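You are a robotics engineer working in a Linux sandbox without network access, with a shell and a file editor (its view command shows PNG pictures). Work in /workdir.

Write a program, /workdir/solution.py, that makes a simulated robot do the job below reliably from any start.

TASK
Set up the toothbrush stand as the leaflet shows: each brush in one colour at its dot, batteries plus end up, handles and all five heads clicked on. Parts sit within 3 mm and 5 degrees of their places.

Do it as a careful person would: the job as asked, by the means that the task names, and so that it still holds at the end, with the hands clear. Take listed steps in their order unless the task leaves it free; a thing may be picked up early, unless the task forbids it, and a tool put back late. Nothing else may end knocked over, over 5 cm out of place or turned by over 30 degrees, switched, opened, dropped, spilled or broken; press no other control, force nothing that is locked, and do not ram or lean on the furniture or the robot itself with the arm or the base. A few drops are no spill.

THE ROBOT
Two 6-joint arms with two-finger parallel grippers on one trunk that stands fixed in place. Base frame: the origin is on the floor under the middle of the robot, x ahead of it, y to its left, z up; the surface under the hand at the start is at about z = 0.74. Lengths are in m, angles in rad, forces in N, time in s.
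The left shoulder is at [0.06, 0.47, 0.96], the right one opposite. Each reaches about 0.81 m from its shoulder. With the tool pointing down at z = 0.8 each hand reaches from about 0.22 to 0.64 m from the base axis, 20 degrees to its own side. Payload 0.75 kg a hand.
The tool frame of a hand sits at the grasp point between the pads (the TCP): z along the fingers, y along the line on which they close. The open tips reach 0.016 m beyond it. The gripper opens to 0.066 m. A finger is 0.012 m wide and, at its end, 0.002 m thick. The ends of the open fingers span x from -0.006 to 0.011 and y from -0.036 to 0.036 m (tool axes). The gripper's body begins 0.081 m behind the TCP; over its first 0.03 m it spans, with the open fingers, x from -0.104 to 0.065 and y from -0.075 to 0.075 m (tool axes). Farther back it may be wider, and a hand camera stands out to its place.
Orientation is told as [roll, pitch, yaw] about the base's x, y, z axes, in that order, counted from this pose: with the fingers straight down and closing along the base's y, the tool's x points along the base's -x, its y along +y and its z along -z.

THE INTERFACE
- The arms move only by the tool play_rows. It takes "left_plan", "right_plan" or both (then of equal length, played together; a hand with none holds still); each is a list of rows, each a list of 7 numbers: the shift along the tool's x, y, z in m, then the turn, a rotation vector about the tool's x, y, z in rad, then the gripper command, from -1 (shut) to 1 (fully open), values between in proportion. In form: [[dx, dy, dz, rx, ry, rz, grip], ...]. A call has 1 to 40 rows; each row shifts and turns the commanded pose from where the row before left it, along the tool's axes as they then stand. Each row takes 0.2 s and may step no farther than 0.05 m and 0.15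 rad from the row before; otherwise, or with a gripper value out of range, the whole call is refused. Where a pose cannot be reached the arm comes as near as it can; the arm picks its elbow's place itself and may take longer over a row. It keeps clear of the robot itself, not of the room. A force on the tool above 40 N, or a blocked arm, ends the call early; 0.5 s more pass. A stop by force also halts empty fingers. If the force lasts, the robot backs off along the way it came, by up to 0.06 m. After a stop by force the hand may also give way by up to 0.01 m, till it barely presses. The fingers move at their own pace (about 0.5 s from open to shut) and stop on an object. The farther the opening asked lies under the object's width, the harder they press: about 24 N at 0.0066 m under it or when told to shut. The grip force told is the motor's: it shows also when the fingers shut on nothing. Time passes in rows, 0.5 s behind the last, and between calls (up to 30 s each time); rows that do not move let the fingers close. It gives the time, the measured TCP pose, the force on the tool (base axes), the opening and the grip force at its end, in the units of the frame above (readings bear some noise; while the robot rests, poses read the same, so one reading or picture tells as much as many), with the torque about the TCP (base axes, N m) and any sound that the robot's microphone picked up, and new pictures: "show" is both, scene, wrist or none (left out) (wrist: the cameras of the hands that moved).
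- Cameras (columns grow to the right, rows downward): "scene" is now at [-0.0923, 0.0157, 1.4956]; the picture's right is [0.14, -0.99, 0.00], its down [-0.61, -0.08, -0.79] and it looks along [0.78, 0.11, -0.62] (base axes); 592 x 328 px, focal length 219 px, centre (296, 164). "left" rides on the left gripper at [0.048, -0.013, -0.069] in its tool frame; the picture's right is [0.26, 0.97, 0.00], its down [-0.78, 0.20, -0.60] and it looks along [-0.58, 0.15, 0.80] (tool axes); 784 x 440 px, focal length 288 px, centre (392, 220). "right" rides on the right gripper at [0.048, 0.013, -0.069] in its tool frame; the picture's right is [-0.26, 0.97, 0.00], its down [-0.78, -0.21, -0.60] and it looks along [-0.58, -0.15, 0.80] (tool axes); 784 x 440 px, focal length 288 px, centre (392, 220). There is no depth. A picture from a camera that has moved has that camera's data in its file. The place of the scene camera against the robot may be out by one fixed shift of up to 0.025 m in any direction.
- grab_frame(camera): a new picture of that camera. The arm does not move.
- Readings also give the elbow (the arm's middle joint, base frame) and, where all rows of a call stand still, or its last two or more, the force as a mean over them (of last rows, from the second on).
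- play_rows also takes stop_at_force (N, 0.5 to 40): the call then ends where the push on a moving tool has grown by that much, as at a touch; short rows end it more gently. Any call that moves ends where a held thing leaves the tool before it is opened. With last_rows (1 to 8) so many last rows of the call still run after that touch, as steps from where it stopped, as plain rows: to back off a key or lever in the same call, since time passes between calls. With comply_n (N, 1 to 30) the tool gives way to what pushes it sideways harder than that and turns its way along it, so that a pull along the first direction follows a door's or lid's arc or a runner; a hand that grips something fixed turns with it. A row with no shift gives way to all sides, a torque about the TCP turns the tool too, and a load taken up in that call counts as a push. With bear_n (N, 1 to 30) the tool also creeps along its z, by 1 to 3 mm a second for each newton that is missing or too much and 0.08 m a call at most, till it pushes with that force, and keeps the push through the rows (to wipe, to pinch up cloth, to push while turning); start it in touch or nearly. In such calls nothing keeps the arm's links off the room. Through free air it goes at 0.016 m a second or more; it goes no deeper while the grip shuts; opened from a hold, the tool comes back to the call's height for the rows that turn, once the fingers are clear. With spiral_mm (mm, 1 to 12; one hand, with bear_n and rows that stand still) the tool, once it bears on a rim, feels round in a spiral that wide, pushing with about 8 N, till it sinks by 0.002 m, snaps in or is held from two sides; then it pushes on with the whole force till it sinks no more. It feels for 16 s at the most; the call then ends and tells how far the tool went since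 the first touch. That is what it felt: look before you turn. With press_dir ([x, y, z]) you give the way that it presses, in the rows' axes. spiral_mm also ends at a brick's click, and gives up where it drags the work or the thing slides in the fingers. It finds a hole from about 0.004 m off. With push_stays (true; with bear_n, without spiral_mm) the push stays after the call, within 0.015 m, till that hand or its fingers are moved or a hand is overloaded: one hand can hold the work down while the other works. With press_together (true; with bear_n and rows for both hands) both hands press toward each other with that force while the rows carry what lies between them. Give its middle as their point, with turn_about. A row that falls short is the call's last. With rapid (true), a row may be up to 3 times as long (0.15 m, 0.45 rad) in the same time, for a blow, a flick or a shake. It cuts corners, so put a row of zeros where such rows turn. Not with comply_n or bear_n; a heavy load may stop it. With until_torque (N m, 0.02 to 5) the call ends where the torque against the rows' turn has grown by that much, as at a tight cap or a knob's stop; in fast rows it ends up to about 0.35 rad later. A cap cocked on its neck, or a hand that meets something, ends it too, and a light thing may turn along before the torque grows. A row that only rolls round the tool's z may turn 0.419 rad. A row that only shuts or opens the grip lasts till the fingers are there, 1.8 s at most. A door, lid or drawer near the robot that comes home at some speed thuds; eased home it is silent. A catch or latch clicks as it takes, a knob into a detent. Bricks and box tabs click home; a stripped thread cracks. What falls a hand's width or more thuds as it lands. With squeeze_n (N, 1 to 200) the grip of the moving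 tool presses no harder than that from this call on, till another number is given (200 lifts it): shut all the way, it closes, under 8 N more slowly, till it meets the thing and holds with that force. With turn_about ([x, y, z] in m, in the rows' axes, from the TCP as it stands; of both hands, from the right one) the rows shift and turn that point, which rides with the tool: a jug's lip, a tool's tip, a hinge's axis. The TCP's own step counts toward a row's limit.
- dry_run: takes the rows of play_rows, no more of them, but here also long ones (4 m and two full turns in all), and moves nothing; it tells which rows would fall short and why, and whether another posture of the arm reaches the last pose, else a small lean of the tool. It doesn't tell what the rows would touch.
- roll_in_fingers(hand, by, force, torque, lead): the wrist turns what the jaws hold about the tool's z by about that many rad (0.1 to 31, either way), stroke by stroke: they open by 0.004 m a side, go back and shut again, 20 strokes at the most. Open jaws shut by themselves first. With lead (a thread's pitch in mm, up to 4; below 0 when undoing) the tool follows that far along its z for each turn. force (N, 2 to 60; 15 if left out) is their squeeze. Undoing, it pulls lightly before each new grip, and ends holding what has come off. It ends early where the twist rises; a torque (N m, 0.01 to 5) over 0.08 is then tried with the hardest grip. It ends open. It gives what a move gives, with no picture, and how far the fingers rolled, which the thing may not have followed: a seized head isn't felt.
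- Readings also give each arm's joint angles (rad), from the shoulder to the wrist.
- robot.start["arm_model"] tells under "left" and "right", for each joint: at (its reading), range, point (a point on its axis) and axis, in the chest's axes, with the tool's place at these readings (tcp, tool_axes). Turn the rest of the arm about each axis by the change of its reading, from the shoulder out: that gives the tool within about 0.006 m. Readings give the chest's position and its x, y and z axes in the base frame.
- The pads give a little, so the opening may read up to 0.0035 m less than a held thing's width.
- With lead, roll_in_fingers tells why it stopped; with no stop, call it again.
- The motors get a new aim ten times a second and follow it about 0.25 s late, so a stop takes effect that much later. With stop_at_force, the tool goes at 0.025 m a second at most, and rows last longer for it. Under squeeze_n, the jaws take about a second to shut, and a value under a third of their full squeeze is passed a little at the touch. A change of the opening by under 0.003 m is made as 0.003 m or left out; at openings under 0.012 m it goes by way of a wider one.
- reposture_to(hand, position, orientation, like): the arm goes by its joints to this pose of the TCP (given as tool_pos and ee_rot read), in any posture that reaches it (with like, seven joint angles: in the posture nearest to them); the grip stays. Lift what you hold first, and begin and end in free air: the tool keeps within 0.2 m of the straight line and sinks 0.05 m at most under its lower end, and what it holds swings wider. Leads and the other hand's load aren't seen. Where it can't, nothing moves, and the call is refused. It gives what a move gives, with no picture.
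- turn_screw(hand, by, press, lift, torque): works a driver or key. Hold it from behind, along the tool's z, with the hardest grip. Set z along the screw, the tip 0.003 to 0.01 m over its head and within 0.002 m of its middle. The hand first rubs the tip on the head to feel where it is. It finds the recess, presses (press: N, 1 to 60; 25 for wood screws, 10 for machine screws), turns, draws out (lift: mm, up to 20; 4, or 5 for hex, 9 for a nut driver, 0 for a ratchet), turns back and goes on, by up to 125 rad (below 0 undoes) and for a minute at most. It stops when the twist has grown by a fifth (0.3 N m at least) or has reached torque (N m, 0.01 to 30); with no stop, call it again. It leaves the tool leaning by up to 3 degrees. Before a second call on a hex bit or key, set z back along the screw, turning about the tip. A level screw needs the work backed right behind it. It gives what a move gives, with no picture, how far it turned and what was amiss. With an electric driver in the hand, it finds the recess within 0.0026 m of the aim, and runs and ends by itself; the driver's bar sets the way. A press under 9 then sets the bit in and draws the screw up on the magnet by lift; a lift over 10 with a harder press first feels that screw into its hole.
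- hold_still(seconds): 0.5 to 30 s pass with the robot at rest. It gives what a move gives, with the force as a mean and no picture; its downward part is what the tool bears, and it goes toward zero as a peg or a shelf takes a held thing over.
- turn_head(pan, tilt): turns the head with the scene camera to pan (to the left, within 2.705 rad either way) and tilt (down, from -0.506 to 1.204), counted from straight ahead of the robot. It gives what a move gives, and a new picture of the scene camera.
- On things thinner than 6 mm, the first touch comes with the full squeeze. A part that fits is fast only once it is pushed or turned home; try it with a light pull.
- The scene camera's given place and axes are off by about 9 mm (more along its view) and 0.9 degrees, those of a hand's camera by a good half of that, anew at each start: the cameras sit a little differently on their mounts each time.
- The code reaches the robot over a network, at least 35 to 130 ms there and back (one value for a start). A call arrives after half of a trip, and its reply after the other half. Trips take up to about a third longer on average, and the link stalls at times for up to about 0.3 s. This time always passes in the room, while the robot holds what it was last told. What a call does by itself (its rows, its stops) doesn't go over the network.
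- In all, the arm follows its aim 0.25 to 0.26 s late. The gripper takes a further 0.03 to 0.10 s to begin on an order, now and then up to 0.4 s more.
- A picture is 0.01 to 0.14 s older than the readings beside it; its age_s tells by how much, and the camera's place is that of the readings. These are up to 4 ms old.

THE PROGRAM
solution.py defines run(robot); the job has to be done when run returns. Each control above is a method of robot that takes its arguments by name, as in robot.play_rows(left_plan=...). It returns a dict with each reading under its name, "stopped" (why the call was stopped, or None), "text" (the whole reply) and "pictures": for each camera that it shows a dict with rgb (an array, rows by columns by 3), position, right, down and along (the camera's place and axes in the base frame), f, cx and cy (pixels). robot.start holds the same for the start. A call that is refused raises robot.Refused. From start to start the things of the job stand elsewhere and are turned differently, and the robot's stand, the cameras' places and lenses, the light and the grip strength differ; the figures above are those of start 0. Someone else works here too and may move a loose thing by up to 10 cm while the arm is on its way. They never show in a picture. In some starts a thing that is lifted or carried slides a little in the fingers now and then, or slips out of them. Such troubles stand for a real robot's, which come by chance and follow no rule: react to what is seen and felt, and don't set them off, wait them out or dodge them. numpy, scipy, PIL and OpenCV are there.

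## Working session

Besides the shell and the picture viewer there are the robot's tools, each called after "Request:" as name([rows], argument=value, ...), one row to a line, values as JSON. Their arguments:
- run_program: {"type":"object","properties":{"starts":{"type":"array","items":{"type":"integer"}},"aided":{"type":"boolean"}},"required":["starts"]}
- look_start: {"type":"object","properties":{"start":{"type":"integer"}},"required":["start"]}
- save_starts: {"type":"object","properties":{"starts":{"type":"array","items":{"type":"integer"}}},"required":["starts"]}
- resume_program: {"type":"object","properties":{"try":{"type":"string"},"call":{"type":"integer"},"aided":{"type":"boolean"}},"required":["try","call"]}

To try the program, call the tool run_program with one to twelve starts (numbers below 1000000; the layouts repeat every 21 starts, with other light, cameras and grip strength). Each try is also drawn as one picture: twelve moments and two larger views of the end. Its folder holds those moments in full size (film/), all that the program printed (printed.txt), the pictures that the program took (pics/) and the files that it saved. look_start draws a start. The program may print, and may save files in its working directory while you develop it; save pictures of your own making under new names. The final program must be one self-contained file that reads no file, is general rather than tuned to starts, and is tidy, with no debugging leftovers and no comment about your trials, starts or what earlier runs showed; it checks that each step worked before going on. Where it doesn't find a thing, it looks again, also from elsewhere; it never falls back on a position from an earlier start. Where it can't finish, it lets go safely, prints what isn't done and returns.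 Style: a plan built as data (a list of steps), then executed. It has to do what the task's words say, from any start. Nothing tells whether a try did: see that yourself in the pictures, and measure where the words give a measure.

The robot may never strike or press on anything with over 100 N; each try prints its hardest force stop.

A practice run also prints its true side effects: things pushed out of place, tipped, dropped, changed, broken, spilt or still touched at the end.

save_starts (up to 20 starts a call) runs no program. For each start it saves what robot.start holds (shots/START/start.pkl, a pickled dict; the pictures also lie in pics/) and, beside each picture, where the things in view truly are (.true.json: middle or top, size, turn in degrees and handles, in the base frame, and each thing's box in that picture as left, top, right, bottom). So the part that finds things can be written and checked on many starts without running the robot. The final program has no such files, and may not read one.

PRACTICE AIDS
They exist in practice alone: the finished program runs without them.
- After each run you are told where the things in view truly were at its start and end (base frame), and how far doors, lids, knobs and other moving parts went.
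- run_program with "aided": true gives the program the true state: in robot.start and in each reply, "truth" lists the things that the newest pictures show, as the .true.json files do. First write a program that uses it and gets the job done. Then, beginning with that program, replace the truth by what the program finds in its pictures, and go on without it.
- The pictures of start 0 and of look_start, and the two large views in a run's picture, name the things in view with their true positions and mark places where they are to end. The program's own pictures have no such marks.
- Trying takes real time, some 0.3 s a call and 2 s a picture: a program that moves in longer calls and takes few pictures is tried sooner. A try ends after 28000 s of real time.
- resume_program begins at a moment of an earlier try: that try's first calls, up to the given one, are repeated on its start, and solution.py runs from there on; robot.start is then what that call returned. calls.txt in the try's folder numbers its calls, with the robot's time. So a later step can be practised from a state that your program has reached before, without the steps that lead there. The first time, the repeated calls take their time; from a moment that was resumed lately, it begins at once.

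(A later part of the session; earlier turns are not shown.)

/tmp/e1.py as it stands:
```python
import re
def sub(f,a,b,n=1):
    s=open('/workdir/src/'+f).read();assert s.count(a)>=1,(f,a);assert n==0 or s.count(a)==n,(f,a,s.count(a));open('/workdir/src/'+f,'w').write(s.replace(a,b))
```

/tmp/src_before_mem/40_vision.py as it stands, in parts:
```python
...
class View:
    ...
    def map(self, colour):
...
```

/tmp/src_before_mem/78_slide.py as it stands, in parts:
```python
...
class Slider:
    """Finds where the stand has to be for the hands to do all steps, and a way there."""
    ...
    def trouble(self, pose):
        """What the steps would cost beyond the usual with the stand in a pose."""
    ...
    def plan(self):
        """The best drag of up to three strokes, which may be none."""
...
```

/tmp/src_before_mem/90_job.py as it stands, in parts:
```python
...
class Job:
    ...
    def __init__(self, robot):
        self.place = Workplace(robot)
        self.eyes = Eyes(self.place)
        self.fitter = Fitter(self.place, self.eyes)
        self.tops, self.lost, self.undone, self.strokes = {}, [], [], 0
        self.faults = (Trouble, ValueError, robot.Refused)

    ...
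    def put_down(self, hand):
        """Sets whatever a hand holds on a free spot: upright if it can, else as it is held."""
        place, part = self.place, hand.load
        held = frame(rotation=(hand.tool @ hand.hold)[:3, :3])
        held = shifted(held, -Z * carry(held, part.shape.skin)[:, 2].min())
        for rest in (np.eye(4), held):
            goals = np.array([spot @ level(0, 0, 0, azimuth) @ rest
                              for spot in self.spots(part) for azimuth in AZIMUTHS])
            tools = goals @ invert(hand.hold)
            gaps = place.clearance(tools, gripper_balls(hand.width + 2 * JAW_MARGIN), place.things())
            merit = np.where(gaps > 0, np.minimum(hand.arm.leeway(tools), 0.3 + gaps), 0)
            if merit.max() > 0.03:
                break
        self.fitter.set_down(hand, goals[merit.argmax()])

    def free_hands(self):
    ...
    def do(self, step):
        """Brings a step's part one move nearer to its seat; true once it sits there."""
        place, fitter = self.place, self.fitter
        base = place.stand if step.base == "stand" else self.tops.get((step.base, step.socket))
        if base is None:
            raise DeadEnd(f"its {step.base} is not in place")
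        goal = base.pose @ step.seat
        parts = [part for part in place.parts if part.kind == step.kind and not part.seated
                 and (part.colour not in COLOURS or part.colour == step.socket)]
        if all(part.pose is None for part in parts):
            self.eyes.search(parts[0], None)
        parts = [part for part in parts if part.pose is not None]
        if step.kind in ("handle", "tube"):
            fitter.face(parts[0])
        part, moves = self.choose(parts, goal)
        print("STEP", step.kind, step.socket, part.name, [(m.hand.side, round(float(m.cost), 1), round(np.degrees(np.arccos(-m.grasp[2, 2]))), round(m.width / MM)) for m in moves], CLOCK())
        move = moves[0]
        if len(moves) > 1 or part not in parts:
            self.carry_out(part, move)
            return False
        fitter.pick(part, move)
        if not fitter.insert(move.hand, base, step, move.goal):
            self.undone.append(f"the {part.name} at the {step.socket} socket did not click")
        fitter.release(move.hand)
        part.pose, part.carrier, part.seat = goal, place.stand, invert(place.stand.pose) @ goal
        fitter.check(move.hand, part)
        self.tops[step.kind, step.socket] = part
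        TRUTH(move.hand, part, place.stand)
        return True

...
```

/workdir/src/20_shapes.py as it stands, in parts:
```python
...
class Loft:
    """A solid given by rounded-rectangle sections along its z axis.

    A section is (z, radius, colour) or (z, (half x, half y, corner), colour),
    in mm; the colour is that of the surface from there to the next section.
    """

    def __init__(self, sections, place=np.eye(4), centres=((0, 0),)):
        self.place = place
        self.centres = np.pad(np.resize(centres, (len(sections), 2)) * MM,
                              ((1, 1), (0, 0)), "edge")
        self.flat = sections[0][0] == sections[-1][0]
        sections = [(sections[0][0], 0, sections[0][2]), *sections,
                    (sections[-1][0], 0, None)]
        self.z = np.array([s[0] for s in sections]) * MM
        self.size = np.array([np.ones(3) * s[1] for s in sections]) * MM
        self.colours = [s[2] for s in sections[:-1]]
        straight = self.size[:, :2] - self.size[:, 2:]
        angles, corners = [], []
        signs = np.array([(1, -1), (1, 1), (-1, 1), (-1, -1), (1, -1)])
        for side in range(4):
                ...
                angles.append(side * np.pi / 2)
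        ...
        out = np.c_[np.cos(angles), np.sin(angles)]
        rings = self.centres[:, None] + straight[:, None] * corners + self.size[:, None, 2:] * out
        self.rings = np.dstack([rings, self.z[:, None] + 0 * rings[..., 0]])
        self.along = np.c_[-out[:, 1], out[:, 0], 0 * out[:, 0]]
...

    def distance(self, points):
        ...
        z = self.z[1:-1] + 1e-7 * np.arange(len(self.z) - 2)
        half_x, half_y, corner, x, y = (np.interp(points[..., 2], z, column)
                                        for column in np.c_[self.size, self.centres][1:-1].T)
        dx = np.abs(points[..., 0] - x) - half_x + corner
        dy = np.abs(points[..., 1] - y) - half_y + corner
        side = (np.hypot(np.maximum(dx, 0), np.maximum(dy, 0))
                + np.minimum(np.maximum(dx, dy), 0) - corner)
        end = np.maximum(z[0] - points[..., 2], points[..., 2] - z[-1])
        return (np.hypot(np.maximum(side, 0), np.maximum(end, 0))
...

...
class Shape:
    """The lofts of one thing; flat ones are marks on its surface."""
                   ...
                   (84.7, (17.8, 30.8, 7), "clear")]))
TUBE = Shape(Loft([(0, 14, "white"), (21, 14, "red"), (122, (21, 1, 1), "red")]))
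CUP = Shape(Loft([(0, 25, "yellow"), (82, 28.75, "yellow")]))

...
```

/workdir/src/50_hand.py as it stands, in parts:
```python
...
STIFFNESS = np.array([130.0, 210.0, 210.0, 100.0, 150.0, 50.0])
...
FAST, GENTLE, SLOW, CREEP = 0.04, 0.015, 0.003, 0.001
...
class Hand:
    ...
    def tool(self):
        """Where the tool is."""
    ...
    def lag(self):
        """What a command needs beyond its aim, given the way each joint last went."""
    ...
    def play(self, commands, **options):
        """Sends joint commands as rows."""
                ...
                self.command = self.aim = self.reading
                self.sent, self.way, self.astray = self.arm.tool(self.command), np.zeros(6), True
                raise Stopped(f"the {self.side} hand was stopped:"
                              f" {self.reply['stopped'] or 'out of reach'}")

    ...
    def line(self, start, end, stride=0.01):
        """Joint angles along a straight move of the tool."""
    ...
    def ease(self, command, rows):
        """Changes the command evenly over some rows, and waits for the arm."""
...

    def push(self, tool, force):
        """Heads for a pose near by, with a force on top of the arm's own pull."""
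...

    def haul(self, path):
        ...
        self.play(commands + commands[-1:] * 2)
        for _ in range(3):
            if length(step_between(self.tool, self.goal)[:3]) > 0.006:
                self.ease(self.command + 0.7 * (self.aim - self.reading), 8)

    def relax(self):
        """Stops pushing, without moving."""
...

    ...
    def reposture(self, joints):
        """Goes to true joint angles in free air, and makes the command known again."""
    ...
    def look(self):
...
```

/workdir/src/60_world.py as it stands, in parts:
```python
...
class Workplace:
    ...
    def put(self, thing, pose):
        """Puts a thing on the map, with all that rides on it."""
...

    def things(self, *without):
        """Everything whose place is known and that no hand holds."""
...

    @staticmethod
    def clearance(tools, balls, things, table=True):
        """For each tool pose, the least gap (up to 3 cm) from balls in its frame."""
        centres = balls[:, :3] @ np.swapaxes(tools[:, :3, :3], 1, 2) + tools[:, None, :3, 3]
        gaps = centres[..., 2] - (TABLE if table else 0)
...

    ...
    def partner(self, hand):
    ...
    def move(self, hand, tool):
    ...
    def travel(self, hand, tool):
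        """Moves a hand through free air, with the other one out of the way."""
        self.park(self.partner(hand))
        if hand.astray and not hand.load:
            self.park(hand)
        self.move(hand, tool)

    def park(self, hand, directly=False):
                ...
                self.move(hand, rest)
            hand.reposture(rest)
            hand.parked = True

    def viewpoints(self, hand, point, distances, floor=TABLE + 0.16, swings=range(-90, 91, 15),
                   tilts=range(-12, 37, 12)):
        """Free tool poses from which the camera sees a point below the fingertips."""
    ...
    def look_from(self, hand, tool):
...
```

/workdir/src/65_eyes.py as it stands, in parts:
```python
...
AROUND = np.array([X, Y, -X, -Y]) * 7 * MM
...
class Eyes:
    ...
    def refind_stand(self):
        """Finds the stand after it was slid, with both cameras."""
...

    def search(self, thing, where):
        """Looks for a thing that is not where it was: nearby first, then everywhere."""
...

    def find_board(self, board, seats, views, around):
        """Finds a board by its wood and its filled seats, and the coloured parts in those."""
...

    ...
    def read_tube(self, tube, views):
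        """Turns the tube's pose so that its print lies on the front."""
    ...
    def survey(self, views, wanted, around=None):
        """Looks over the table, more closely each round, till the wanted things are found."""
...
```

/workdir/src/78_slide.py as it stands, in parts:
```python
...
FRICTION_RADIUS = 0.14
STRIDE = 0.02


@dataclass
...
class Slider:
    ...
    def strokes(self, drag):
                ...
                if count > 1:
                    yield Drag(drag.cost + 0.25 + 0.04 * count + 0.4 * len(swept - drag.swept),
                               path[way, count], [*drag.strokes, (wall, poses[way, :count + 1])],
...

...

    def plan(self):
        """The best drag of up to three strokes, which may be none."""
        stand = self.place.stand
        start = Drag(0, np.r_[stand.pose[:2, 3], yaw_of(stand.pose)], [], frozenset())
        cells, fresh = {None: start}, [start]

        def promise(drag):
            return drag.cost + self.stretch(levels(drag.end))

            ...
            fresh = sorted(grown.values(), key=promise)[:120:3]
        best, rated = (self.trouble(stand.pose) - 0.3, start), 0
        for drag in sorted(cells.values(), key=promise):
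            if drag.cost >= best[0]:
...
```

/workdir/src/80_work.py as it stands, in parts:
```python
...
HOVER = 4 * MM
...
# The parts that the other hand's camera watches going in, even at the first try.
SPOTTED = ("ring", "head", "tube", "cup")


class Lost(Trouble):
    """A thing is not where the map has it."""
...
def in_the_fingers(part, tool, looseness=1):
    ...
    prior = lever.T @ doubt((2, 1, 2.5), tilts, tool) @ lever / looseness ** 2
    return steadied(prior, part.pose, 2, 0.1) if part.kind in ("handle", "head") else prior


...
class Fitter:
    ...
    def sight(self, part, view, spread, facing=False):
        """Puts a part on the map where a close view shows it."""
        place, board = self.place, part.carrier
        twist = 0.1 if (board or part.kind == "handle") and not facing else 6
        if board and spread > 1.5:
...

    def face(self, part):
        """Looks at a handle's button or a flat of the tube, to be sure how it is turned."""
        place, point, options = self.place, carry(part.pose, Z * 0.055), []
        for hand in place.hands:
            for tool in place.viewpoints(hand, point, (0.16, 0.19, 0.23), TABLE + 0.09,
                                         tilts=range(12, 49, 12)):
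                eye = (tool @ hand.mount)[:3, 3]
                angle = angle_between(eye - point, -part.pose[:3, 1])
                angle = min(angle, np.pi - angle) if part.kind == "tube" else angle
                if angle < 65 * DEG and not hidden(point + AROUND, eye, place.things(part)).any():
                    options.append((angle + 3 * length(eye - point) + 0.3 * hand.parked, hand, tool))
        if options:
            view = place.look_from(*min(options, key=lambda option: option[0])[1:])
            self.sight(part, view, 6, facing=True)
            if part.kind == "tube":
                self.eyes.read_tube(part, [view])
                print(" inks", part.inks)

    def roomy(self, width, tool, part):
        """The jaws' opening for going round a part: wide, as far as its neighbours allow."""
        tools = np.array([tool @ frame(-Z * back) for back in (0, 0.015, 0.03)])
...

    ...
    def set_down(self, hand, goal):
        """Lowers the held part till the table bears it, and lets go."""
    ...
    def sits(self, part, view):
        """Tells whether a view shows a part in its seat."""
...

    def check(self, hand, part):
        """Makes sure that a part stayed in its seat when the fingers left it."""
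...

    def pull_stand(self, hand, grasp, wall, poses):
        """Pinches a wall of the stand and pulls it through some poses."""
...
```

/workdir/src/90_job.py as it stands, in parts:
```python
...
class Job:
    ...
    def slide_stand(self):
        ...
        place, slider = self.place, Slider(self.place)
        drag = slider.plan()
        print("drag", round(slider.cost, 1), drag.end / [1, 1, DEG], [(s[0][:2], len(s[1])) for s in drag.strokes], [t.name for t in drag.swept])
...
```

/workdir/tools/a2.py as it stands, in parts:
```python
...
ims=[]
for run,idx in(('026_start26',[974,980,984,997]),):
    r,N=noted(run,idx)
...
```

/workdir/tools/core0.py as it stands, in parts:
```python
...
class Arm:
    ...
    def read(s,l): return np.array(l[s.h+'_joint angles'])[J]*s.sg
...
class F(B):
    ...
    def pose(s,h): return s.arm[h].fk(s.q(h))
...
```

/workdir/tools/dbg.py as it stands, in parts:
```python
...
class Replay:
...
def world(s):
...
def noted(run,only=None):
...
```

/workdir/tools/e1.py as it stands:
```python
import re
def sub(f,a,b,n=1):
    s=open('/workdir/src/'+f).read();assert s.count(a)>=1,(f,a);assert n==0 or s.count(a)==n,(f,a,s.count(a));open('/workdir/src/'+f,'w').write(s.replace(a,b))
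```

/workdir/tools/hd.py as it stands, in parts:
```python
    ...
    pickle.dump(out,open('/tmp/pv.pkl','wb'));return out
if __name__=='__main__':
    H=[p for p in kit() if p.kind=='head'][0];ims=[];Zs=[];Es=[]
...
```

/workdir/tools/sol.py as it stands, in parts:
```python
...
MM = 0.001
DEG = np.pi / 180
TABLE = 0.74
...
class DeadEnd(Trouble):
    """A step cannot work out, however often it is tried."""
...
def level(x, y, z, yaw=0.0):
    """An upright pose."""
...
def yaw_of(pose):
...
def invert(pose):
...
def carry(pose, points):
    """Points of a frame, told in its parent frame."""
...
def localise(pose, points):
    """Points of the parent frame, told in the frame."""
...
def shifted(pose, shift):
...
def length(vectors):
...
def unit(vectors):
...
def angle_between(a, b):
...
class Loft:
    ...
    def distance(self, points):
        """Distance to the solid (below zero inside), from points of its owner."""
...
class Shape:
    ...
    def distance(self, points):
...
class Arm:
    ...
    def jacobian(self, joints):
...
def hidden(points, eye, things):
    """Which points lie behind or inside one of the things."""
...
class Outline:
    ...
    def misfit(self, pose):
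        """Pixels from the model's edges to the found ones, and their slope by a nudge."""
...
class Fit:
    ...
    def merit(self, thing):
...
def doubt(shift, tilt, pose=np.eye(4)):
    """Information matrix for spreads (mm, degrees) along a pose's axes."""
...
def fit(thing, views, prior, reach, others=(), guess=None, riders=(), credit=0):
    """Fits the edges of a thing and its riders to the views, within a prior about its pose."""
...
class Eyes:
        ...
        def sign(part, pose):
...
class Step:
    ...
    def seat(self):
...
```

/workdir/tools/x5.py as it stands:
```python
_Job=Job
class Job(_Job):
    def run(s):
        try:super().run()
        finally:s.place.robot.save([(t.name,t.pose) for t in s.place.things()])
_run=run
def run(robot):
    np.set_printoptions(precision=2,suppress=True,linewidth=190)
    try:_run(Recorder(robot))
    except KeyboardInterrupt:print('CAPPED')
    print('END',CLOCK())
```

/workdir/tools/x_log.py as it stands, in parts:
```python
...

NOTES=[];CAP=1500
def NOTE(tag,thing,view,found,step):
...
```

View /workdir/view/a.png

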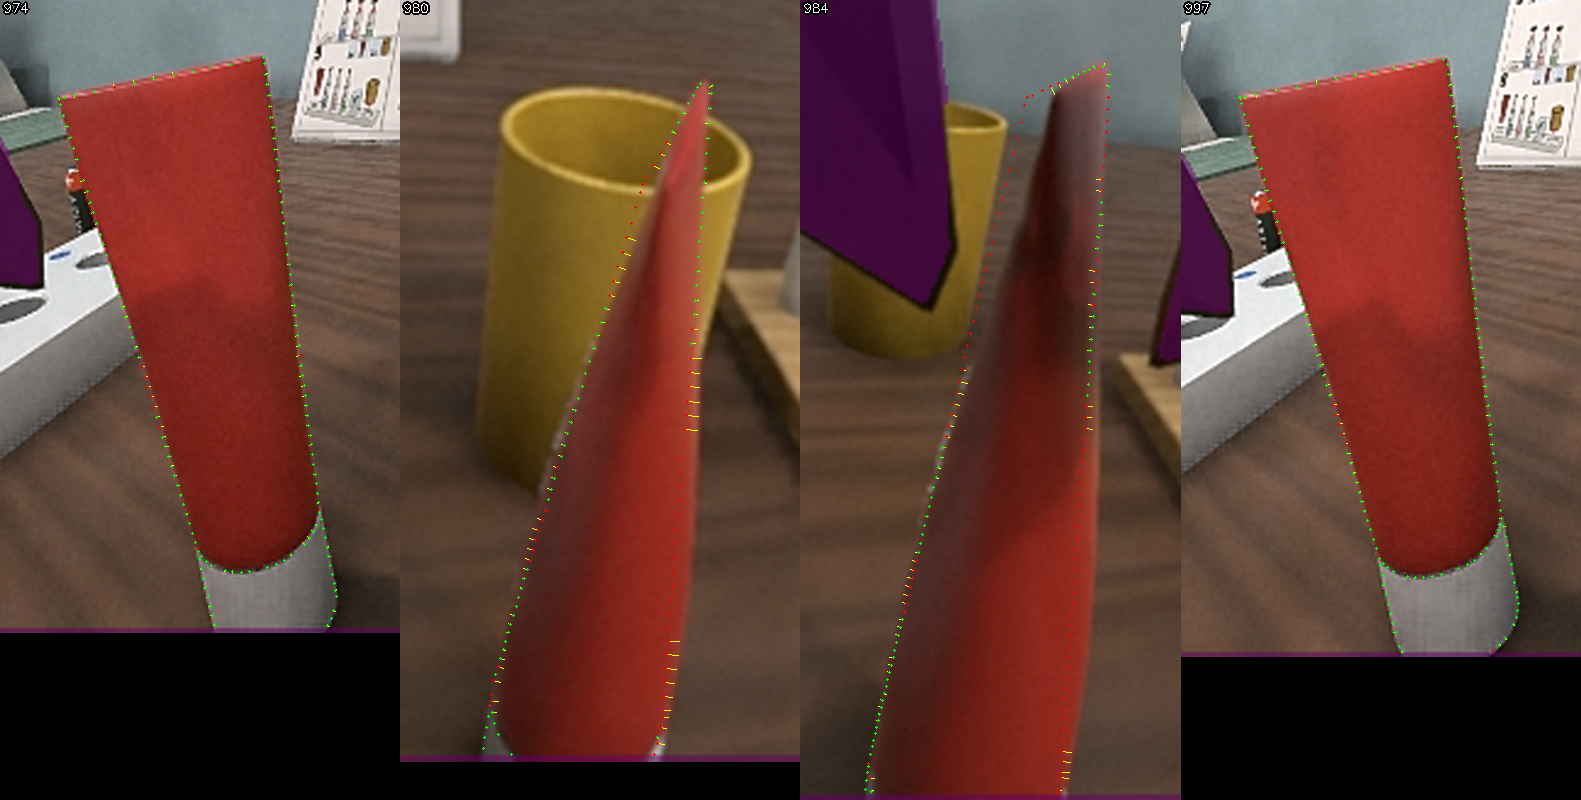

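```bash
cd /workdir; cat > /tmp/p.py <<'E'
exec(open('/workdir/tools/e1.py').read())
sub('20_shapes.py','''    A section is (z, radius, colour) or (z, (half x, half y, corner), colour),
    in mm; the colour is that of the surface from there to the next section.
''','''    A section is (z, size, colour) in mm, with a radius for its size, or else half x,
    half y and the corner's one or two radii; the colour holds up to the next section.
''')
sub('20_shapes.py','''        self.size = np.array([np.ones(3) * s[1] for s in sections]) * MM
''','''        self.size = np.array([np.r_[s[1], [np.ravel(s[1])[-1]] * 3][:4] for s in sections]) * MM
''')
sub('20_shapes.py','''        rings = self.centres[:, None] + straight[:, None] * corners + self.size[:, None, 2:] * out
''','''        radii = self.size[:, None, 2:]
        rings = self.centres[:, None] + straight[:, None] * corners + radii * unit(radii * out)
''')
sub('20_shapes.py','''        half_x, half_y, corner, x, y = (np.interp(points[..., 2], z, column)
                                        for column in np.c_[self.size, self.centres][1:-1].T)
        dx = np.abs(points[..., 0] - x) - half_x + corner
        dy = np.abs(points[..., 1] - y) - half_y + corner
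        side = (np.hypot(np.maximum(dx, 0), np.maximum(dy, 0))
                + np.minimum(np.maximum(dx, dy), 0) - corner)
''','''        half_x, half_y, round_x, round_y, x, y = (
            np.interp(points[..., 2], z, column) for column in np.c_[self.size, self.centres][1:-1].T)
        dx = np.abs(points[..., 0] - x) - half_x + round_x
        dy = np.abs(points[..., 1] - y) - half_y + round_y
        u, v = np.maximum(dx, 1e-9) / round_x, np.maximum(dy, 1e-9) / round_y
        oval = np.hypot(u, v)
        side = (oval * (oval - 1) / np.hypot(u / round_x, v / round_y)
                + np.minimum(np.maximum(dx, dy), 0))
''')
E
python /tmp/p.py; python build.py tools/x_log.py tools/x5.py; cd tools; cat > t26.py <<'E'
from dbg import *
import sys
from multiprocessing import Pool
S=[]
for run in('026_start21','026_start24','026_start26','026_start32'):
    r=Replay(run);idx=[i for tag,name,i,*_ in r.extra[1] if name=='tube' and tag in('pre','base')]
    r,N=noted(run,idx)
    for j in idx:
        v,L=N[j];t=[l[1] for l in L if l[1].kind=='tube'][0];t.pose=level(*t.pose[:3,3],yaw_of(t.pose));S.append((v,t))
zs=[21,35,50,65,80,95,110,122]
def shape(b,a,oval=1):
    return Shape(Loft([(0,14,'white')]+[(z,(x,y,y+oval*(x-y),y),'red') for z,x,y in zip(zs[:-1],a,b)]+[(122,(a[-1],b[-1],b[-1]),'red')]))
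def one(arg):
    (b,a,o),k=arg;v,t=S[k];t=replace(t,shape=shape(b,a,o));f=fit(t,[v],doubt(3,(.7,.7,6)),9,credit=.2)
    res=[[] for z in zs];O=f.outlines[0];e=O.misfit(f.pose)[0]*length(v.eye-t.middle)/v.focal*1e3
    eye=localise(f.pose,v.eye);az=np.degrees(np.arctan2(abs(eye[0]),abs(eye[1])))
    return f.sharpness,az,[(e[m].mean() if (m:=(abs(O.points[:,2]*1e3-z)<7)&(O.weight>.5)&(abs(O.along[:,2])>.8)&(abs(e)<2.5)).sum()>3 else np.nan) for z in zs]
u=(np.array(zs)-21)/101
if __name__=='__main__':
  print(len(S))
  C={'lin0':(14-13*u,14+7*u,0),'lin':(14-13*u,14+7*u,1),'smooth':(14-13*(3*u*u-2*u**3),14+7*u,1),'smooth0':(14-13*(3*u*u-2*u**3),14+7*u,0),'both':(14-13*(3*u*u-2*u**3),14+7*(3*u*u-2*u**3),1)}
  C.update(eval(sys.argv[1]) if len(sys.argv)>1 else {})
  import warnings;warnings.simplefilter('ignore')
  with Pool(3) as P:
    for n,c in C.items():
        R=P.map(one,[(c,k) for k in range(len(S))]);az=np.array([x[1] for x in R]);E=np.array([x[2] for x in R]);sh=np.array([x[0] for x in R])
        print(n,sh.mean().round(3))
        for lo,hi in((0,25),(25,65),(65,91)):m=(az>=lo)&(az<hi);print('   ',lo,m.sum(),sh[m].mean().round(2),np.nanmedian(E[m],0))
E
nproc; time python t26.py
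```

```text
2612 lines
2
68
lin0 0.487
    0 31 0.51 [ 0.1  -0.25 -0.45 -0.42 -0.21  0.18  0.34  0.23]
    25 11 0.61 [ 0.03 -0.05 -0.15 -0.12  0.07  0.02  0.24  0.24]
    65 26 0.41 [-0.08  0.43  0.9   0.59  0.2   0.07 -0.3  -0.37]
lin 0.473
    0 34 0.54 [ 0.05 -0.23 -0.41 -0.28 -0.09  0.23  0.31  0.07]
    25 8 0.56 [-0.17  0.03  0.26 -0.01  0.11 -0.02 -0.28 -0.07]
    65 26 0.36 [-0.11  0.72  1.    0.48  0.72  0.3  -0.2  -1.11]
smooth 0.492
    0 34 0.53 [ 0.06 -0.26 -0.44 -0.33 -0.09  0.23  0.32  0.07]
    25 8 0.6 [-0.06 -0.09 -0.07 -0.09  0.09 -0.01 -0.46 -0.56]
    65 26 0.41 [-0.27 -0.1   0.53  0.35  0.54  0.16 -0.39 -1.65]
smooth0 0.521
    0 34 0.52 [ 0.11 -0.25 -0.44 -0.36 -0.16  0.2   0.34  0.2 ]
    25 8 0.56 [ 0.11 -0.06 -0.23 -0.25 -0.1   0.1   0.2   0.02]
    65 26 0.52 [-0.15 -0.08  0.18  0.29  0.25  0.04 -0.59 -1.26]
both 0.543
    0 30 0.61 [ 0.05  0.12  0.06 -0.05 -0.17 -0.11  0.13  0.34]
    25 12 0.66 [-0.09  0.05  0.23  0.07 -0.04 -0.1  -0.34  0.19]
    65 26 0.41 [-0.29 -0.1   0.55  0.36  0.53  0.14 -0.45 -1.21]
real	0m7.785s
user	0m11.586s
sys	0m0.409s
```

```bash
cd /workdir/tools; python t26.py "{f'{n}{o}':(np.array(b),np.array(a),o) for n,b,a in [('A',[14,13.4,12,9.3,6.2,3.3,1.3,.6],[14,14.5,15.5,16.8,18.3,19.7,20.8,21.2]),('B',[14,13.5,12.2,9.6,6.5,3.4,1.0,.3],[14,14.5,15.5,16.8,18.3,19.7,20.8,21.2]),('C',[13.8,13.2,11.6,9,6,3.2,1.2,.8],[13.9,14.5,15.5,16.8,18.3,19.7,20.8,21.2])] for o in(0,.5,1)}" | tail -36
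```

```text
A0 0.623
    0 30 0.62 [ 0.1   0.04 -0.04 -0.15 -0.19 -0.05  0.08  0.24]
    25 12 0.72 [ 0.02  0.06 -0.04 -0.13 -0.03  0.03  0.2   0.34]
    65 26 0.59 [-0.08 -0.04  0.01  0.13  0.28  0.22 -0.34 -0.71]
A0.5 0.616
    0 31 0.64 [ 0.07  0.03 -0.03 -0.07 -0.12 -0.03  0.07  0.19]
    25 11 0.75 [-0.01  0.04 -0.01 -0.05  0.02  0.   -0.09  0.13]
    65 26 0.54 [-0.17 -0.1   0.04  0.16  0.32  0.17 -0.31 -0.76]
A1 0.58
    0 34 0.66 [ 0.05  0.03 -0.02 -0.04 -0.09 -0.03  0.05  0.17]
    25 8 0.65 [-0.11  0.03  0.06  0.02 -0.   -0.03 -0.43 -0.33]
    65 26 0.46 [-0.23 -0.13  0.12  0.38  0.76  0.33 -0.39 -0.85]
B0 0.639
    0 30 0.61 [ 0.1   0.04 -0.04 -0.17 -0.2  -0.06  0.08  0.24]
    25 12 0.69 [ 0.03  0.05 -0.05 -0.14 -0.03  0.06  0.34  0.42]
    65 26 0.64 [-0.04 -0.07 -0.08  0.01  0.1   0.21 -0.16 -0.4 ]
B0.5 0.631
    0 32 0.64 [ 0.09  0.04 -0.02 -0.09 -0.11 -0.05  0.07  0.19]
    25 10 0.73 [ 0.    0.04 -0.03 -0.06  0.01  0.05 -0.04 -0.06]
    65 26 0.58 [-0.09 -0.13 -0.02  0.05  0.26  0.28 -0.19 -0.77]
B1 0.595
    0 34 0.66 [ 0.06  0.03 -0.02 -0.04 -0.1  -0.03  0.06  0.18]
    25 8 0.67 [-0.1   0.01  0.02  0.    0.02 -0.03 -0.32 -0.24]
    65 26 0.49 [-0.18 -0.11  0.02  0.28  0.73  0.4  -0.28 -0.62]
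C0 0.61
    0 30 0.61 [ 0.13  0.05 -0.07 -0.15 -0.2  -0.07  0.08  0.24]
    25 12 0.72 [ 0.06  0.05 -0.04 -0.13 -0.02  0.    0.17  0.19]
    65 26 0.56 [-0.08 -0.05  0.12  0.18  0.21  0.13 -0.47 -1.25]
C0.5 0.607
    0 30 0.62 [ 0.13  0.03 -0.06 -0.07 -0.12 -0.03  0.06  0.18]
    25 12 0.75 [-0.    0.03 -0.01 -0.04 -0.    0.02 -0.15  0.09]
    65 26 0.52 [-0.16 -0.1   0.11  0.11  0.27  0.12 -0.37 -0.97]
C1 0.573
    0 30 0.62 [ 0.12  0.03 -0.03 -0.04 -0.11 -0.03  0.05  0.17]
    25 12 0.72 [-0.04  0.02  0.09  0.02 -0.01 -0.04 -0.41  0.03]
    65 26 0.44 [-0.18 -0.09  0.35  0.26  0.52  0.24 -0.41 -1.12]
```

```bash
cd /workdir; cat > /tmp/p.py <<'E'
exec(open('/workdir/tools/e1.py').read())
sub('20_shapes.py','''    A section is (z, size, colour) in mm, with a radius for its size, or else half x,
    half y and the corner's one or two radii; the colour holds up to the next section.
''','''    A section is (z, radius, colour) or (z, (half x, half y, corner), colour),
    in mm; the colour is that of the surface from there to the next section.
''')
sub('20_shapes.py','''        self.size = np.array([np.r_[s[1], [np.ravel(s[1])[-1]] * 3][:4] for s in sections]) * MM
''','''        self.size = np.array([np.ones(3) * s[1] for s in sections]) * MM
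''')
sub('20_shapes.py','''        radii = self.size[:, None, 2:]
        rings = self.centres[:, None] + straight[:, None] * corners + radii * unit(radii * out)
''','''        rings = self.centres[:, None] + straight[:, None] * corners + self.size[:, None, 2:] * out
''')
sub('20_shapes.py','''        half_x, half_y, round_x, round_y, x, y = (
            np.interp(points[..., 2], z, column) for column in np.c_[self.size, self.centres][1:-1].T)
        dx = np.abs(points[..., 0] - x) - half_x + round_x
        dy = np.abs(points[..., 1] - y) - half_y + round_y
        u, v = np.maximum(dx, 1e-9) / round_x, np.maximum(dy, 1e-9) / round_y
        oval = np.hypot(u, v)
        side = (oval * (oval - 1) / np.hypot(u / round_x, v / round_y)
                + np.minimum(np.maximum(dx, dy), 0))
''','''        half_x, half_y, corner, x, y = (np.interp(points[..., 2], z, column)
                                        for column in np.c_[self.size, self.centres][1:-1].T)
        dx = np.abs(points[..., 0] - x) - half_x + corner
        dy = np.abs(points[..., 1] - y) - half_y + corner
        side = (np.hypot(np.maximum(dx, 0), np.maximum(dy, 0))
                + np.minimum(np.maximum(dx, dy), 0) - corner)
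''')
sub('20_shapes.py','''TUBE = Shape(Loft([(0, 14, "white"), (21, 14, "red"), (122, (21, 1, 1), "red")]))
''','''TUBE = Shape(Loft([(0, 14, "white"), *((z, (x, y, y), "red") for z, x, y in (
    (21, 14, 14), (35, 14.5, 13.4), (50, 15.45, 12.1), (65, 16.6, 9.6), (80, 18.1, 6.6),
    (95, 19.6, 3.6), (110, 20.9, 1), (122, 21.4, 0.3)))]))
''')
# travel / park
sub('60_world.py','''        self.park(self.partner(hand))
        if hand.astray and not hand.load:
            self.park(hand)
        self.move(hand, tool)
''','''        self.park(self.partner(hand))
        if hand.astray:
            self.park(hand)
        self.move(hand, tool)
''')
sub('60_world.py','hand.reposture(rest)','hand.reposture(hand.arm.joints(rest))')
sub('50_hand.py','''                self.sent, self.way, self.astray = self.arm.tool(self.command), np.zeros(6), True
''','''                self.sent, self.way = self.arm.tool(self.command), np.zeros(6)
                self.astray, self.parked = True, False
''')
# haul
s=open('src/50_hand.py').read()
a=s.index('    def push(self');b=s.index('    def relax(self')
s=s[:a]+'''    def surplus(self, force):
        """What a command needs beyond its aim for the tool to push with a force."""
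        return self.arm.jacobian(self.aim + self.arm.offsets)[:3].T @ force / STIFFNESS

    def push(self, tool, force):
        """Heads for a pose near by, with a force on top of the arm's own pull."""
        self.commands(self.line(self.goal, tool), SLOW)
        extra = self.surplus(force)
        self.way = np.where(np.abs(extra) > 0.015, np.sign(extra), self.way)
        self.ease(self.aim + self.lag() + extra, 3)

    def haul(self, path):
        """Drags something heavy through joint angles, bearing a little of its weight."""
        commands = []
        for joints in path:
            way = unit((self.arm.tool(joints) - self.goal)[:3, 3])
            commands += [command + self.surplus(6 * way + 4 * Z)
                         for command in self.commands([joints], 0.005)]
        self.play(commands + commands[-1:] * 2)
        for force in (10, 14):
            rest = (self.goal - self.tool)[:3, 3] * [1, 1, 0]
            if rest @ way > 0.005:
                self.ease(self.aim + self.lag() + self.surplus(force * unit(rest) + 4 * Z), 6)

'''+s[b:]
open('src/50_hand.py','w').write(s)
sub('78_slide.py','''    def plan(self):
        """The best drag of up to three strokes, which may be none."""''','''    def plan(self, gain):
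        """The best drag of up to three strokes; none unless it is better by some gain."""''')
sub('78_slide.py','''        cells, fresh = {None: start}, [start]
''','''        cells, fresh = {None: start}, [start]
        best, rated = (self.trouble(stand.pose) - gain, start), 0
''')
sub('78_slide.py','''        for _ in range(3):
            grown = {}
''','''        for _ in range(3):
            grown, fresh = {}, [drag for drag in fresh if drag.cost + STROKE_COST < best[0]]
''')
sub('78_slide.py','''        best, rated = (self.trouble(stand.pose) - 0.3, start), 0
''','')
sub('78_slide.py','drag.cost + 0.25 + 0.04 * count','drag.cost + STROKE_COST + 0.04 * count')
sub('78_slide.py','STRIDE = 0.02\n','STRIDE = 0.02\nSTROKE_COST = 0.25\n')
sub('90_job.py','drag = slider.plan()','drag = slider.plan(0.3 + 0.25 * self.strokes)')
E
python /tmp/p.py; python build.py tools/x_log.py tools/x5.py; cd tools; cat t18.py; cat > a2.py <<'E'
from dbg import *
import cProfile,pstats
w=world(9)
p=cProfile.Profile();p.enable();d=Slider(w).plan(.3);p.disable();print(d.end,d.cost)
pstats.Stats(p).sort_stats('cumtime').print_stats(14)
E
python a2.py | cut -c1-150 | tail -24
```

```text
2622 lines
from dbg import *
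import sys
for s in map(int,sys.argv[1:]):
    w=world(s);t0=time.time();job=Job(Stub(s));job.place=job.eyes.place=w
    job.eyes.table_top=np.array([[.2,-.7],[.9,-.7],[.9,.8],[.2,.8]],np.float32)
    for p in w.parts:
        if p.pose is None:
            b=w.peg_board if p.kind=='ring' else None
            if b:p.pose=b.pose@RING_POSTS[COLOURS[::-1].index(p.colour)]
    w.leaflet.pose=level(.78,w.stand.pose[1,3]*.5,TABLE,-np.pi/2)
    d=Slider(w).plan();out=[f"{s} yaw {yaw_of(w.stand.pose)/DEG:.0f} drag{len(d.strokes)} to {d.end/[1,1,DEG]} swept {[t.name for t in d.swept]} {time.time()-t0:.0f}s"]
    def carry_out(part,move):part.pose=move.goal;out.append('aside '+part.name+' '+describe(move))
    job.carry_out=carry_out
    try:
        for p in d.swept:carry_out(p,job.way_aside(p,[w.stand.at(q) for _,P in d.strokes for q in P]))
    except Trouble as t:out.append(str(t))
    w.stand.pose=levels(d.end);line=[]
    for st,fin in zip(PLAN,finished(w.stand)):
        P=[p for p in w.parts if p.kind==st.kind and not p.seated and (p.colour not in COLOURS or p.colour==st.socket) and p.pose is not None]
        if not P:line.append(st.kind+':unknown');continue
        try:
            while True:
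                part,m=job.choose(P,fin.pose)
                if part in P:break
                carry_out(part,m[0])
        except Trouble as t:line.append(st.kind+' FAIL '+str(t));part=P[0];m=[]
        if len(m)>1 or (m and m[0].cost>2.5):line.append(f"{st.kind}/{st.socket}:"+'+'.join(describe(x) for x in m))
        part.pose,part.carrier=fin.pose,w.stand
    print(*out,'\n    ',*line,f'{time.time()-t0:.0f}s',flush=True)
[ 0.36  0.04 -2.61] 0.94
         5732415 function calls (5732407 primitive calls) in 73.337 seconds

   Ordered by: cumulative time
   List reduced from 237 to 14 due to restriction <14>

   ncalls  tottime  percall  cumtime  percall filename:lineno(function)
        1    0.099    0.099   72.538   72.538 /workdir/tools/sol.py:1870(plan)
       27    0.009    0.000   67.603    2.504 /workdir/tools/sol.py:1805(trouble)
      318    0.744    0.002   67.431    0.212 /workdir/tools/sol.py:1650(costs)
     6258   18.832    0.003   65.517    0.010 /workdir/tools/sol.py:1124(clearance)
   283659   30.365    0.000   30.365    0.000 {method 'reduce' of 'numpy.ufunc' objects}
   145939   13.621    0.000   13.621    0.000 /workdir/tools/sol.py:73(localise)
    23659    0.021    0.000    4.383    0.000 /workdir/tools/sol.py:300(distance)
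    33268    0.008    0.000    4.250    0.000 /workdir/tools/sol.py:1882(<genexpr>)
    33346    1.765    0.000    4.242    0.000 /workdir/tools/sol.py:1821(strokes)
    23659    0.072    0.000    4.128    0.000 /workdir/tools/sol.py:213(distance)
    31092    1.894    0.000    3.877    0.000 /workdir/tools/sol.py:149(distance)
     3618    0.103    0.000    1.871    0.001 /workdir/tools/sol.py:364(leeway)
```

```bash
cd /workdir; cat > /tmp/p.py <<'E'
exec(open('/workdir/tools/e1.py').read())
s=open('src/60_world.py').read()
a=s.index('        centres = balls[:, :3] @');b=s.index('    @staticmethod\n    def bulk')
s=s[:a]+'''        centres = tools[:, :3, :3] @ balls[:, :3].T + tools[:, :3, 3:]
        centres, radii = centres.swapaxes(0, 1).reshape(3, -1), np.tile(balls[:, 3], len(tools))
        gaps = centres[2] - (TABLE if table else 0)
        for thing in things:
            skin, near = carry(thing.pose, thing.shape.skin).T, slice(None)
            for axis in (2, 1, 0):
                low, high = skin[axis].min(), skin[axis].max()
                close = np.abs(centres[axis, near] - (low + high) / 2) - radii[near]
                close = np.flatnonzero(close < (high - low) / 2 + 0.03)
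                near = close if axis == 2 else near[close]
            gaps[near] = np.minimum(gaps[near], thing.distance(centres[:, near].T))
        return np.minimum((gaps - radii).reshape(len(tools), len(balls)).min(1), 0.03)

'''+s[b:]
open('src/60_world.py','w').write(s)
E
python /tmp/p.py; python build.py tools/x_log.py tools/x5.py; cd tools; python a2.py | cut -c1-150 | tail -22 | head -16
```

```text
2626 lines
         15530255 function calls (15530085 primitive calls) in 28.745 seconds

   Ordered by: cumulative time
   List reduced from 236 to 14 due to restriction <14>

   ncalls  tottime  percall  cumtime  percall filename:lineno(function)
        1    0.116    0.116   27.959   27.959 /workdir/tools/sol.py:1874(plan)
       27    0.008    0.000   22.303    0.826 /workdir/tools/sol.py:1809(trouble)
      318    0.355    0.001   22.127    0.070 /workdir/tools/sol.py:1654(costs)
     6258    7.929    0.001   20.733    0.003 /workdir/tools/sol.py:1124(clearance)
    91188    0.067    0.000    8.823    0.000 /workdir/tools/sol.py:300(distance)
    91188    0.187    0.000    8.331    0.000 /workdir/tools/sol.py:213(distance)
   104439    3.350    0.000    7.664    0.000 /workdir/tools/sol.py:149(distance)
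    33268    0.009    0.000    4.677    0.000 /workdir/tools/sol.py:1886(<genexpr>)
    33346    1.869    0.000    4.668    0.000 /workdir/tools/sol.py:1825(strokes)
   626634    0.534    0.000    2.614    0.000 /workdir/tools/sol.py:153(<genexpr>)
```

```bash
cd /workdir; cat > /tmp/p.py <<'E'
exec(open('/workdir/tools/e1.py').read())
sub('60_world.py','''            gaps[near] = np.minimum(gaps[near], thing.distance(centres[:, near].T))
''','''            if len(near):
                gaps[near] = np.minimum(gaps[near], thing.distance(centres[:, near].T))
''')
sub('80_work.py','''SPOTTED = ("ring", "head", "tube", "cup")
''','''SPOTTED = ("ring", "head", "tube", "cup")
# The parts whose turn about their axis hardly shows from close by.
FACED = ("handle", "head", "tube")
''')
sub('80_work.py','if part.kind in ("handle", "head") else prior','if part.kind in FACED else prior')
sub('80_work.py','(board or part.kind == "handle") and not facing','(board or part.kind in FACED) and not facing')
s=open('src/80_work.py').read()
a=s.index('    def face(self');b=s.index('    def roomy(self')
s=s[:a]+'''    def face(self, part):
        """Looks at a handle's button or the tube's crimp, to be sure how it is turned."""
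        place, front, options = self.place, -part.pose[:3, 1], []
        height, ways = (0.055, [front]) if part.kind == "handle" else (0.09, [Z + front, Z - front])
        point = carry(part.pose, Z * height)
        for hand in place.hands:
            for tool in place.viewpoints(hand, point, (0.16, 0.19, 0.23), TABLE + 0.09,
                                         tilts=range(0, 49, 12)):
                eye = (tool @ hand.mount)[:3, 3]
                angle = min(angle_between(eye - point, way) for way in ways)
                if angle < 65 * DEG and not hidden(point + AROUND, eye, place.things(part)).any():
                    options.append((angle + 3 * length(eye - point) + 0.3 * hand.parked, hand, tool))
        if options:
            view = place.look_from(*min(options, key=lambda option: option[0])[1:])
            self.sight(part, view, 6, facing=True)
            if part.kind == "tube":
                self.eyes.read_tube(part, [view])
                print(" inks", part.inks)

'''+s[b:]
a=s.index('    def check(self');b=s.index('    def pull_stand(self')
s=s[:a]+'''    def stayed(self, hand, part):
        """Tells whether a part stayed in its seat when the fingers left it."""
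        if self.sits(part, hand.look()):
            return True
        print("DOUBT")
        tools = self.place.viewpoints(hand, part.middle, (0.18, 0.22))
        return any(self.sits(part, self.place.look_from(hand, tool))
                   for tool in tools[::len(tools) // 3 + 1])

'''+s[b:]
open('src/80_work.py','w').write(s)
sub('90_job.py','''        part.pose, part.carrier, part.seat = goal, place.stand, invert(place.stand.pose) @ goal
        fitter.check(move.hand, part)
''','''        place.seat(part, goal)
        if not fitter.stayed(move.hand, part):
            if self.eyes.finds(part, part.middle):
                return False
            place.seat(part, goal)
            self.undone.append(f"the {part.name} was not seen in its place")
''')
sub('60_world.py','''    def things(self, *without):''','''    def seat(self, part, pose):
        """Notes that a part is on the stand."""
        part.pose, part.carrier, part.seat = pose, self.stand, invert(self.stand.pose) @ pose

    def things(self, *without):''')
s=open('src/65_eyes.py').read()
a=s.index('    def search(self');b=s.index('    def find_board(self')
s=s[:a]+'''    def finds(self, thing, where):
        """Looks for a thing that is not where it was: nearby first, then everywhere."""
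        thing.carrier = thing.seat = None
        self.place.put(thing, None)
        return self.survey([], [thing], where) or self.survey([], [thing])

    def search(self, thing, where):
        if thing is self.place.stand:
            self.refind_stand()
        elif not self.finds(thing, where):
            raise DeadEnd(f"the {thing.name} was not found")

'''+s[b:]
open('src/65_eyes.py','w').write(s)
sub('90_job.py','''            tools = goals @ invert(hand.hold)
''','''            tools = shifted(goals @ invert(hand.hold), Z * HOVER)
''')
sub('90_job.py','''        self.fitter.set_down(hand, goals[merit.argmax()])
''','''        self.fitter.set_down(hand, goals[(merit + self.chance.uniform(0, 0.01, len(merit))).argmax()])
''')
sub('90_job.py','''        self.faults = (Trouble''','''        self.chance = np.random.default_rng(0)
        self.faults = (Trouble''')
E
python /tmp/p.py; sed -i 's/CAP=1500/CAP=2200/' tools/x_log.py; python build.py tools/x_log.py tools/x5.py; cd tools; sed -i 's/Slider(w).plan()/Slider(w).plan(.3)/' t18.py; python t18.py 3
```

```text
2642 lines
3 yaw -147 drag1 to [   0.36   -0.05 -141.51] swept [] 19s aside pink handle L16@160w24=0.0 
     case/pink:L48@8w26=3.8 battery/green:L48@-92w14=2.5 tube/tube:R16@180w10=0.0+L16@-92w28=0.6 25s
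```

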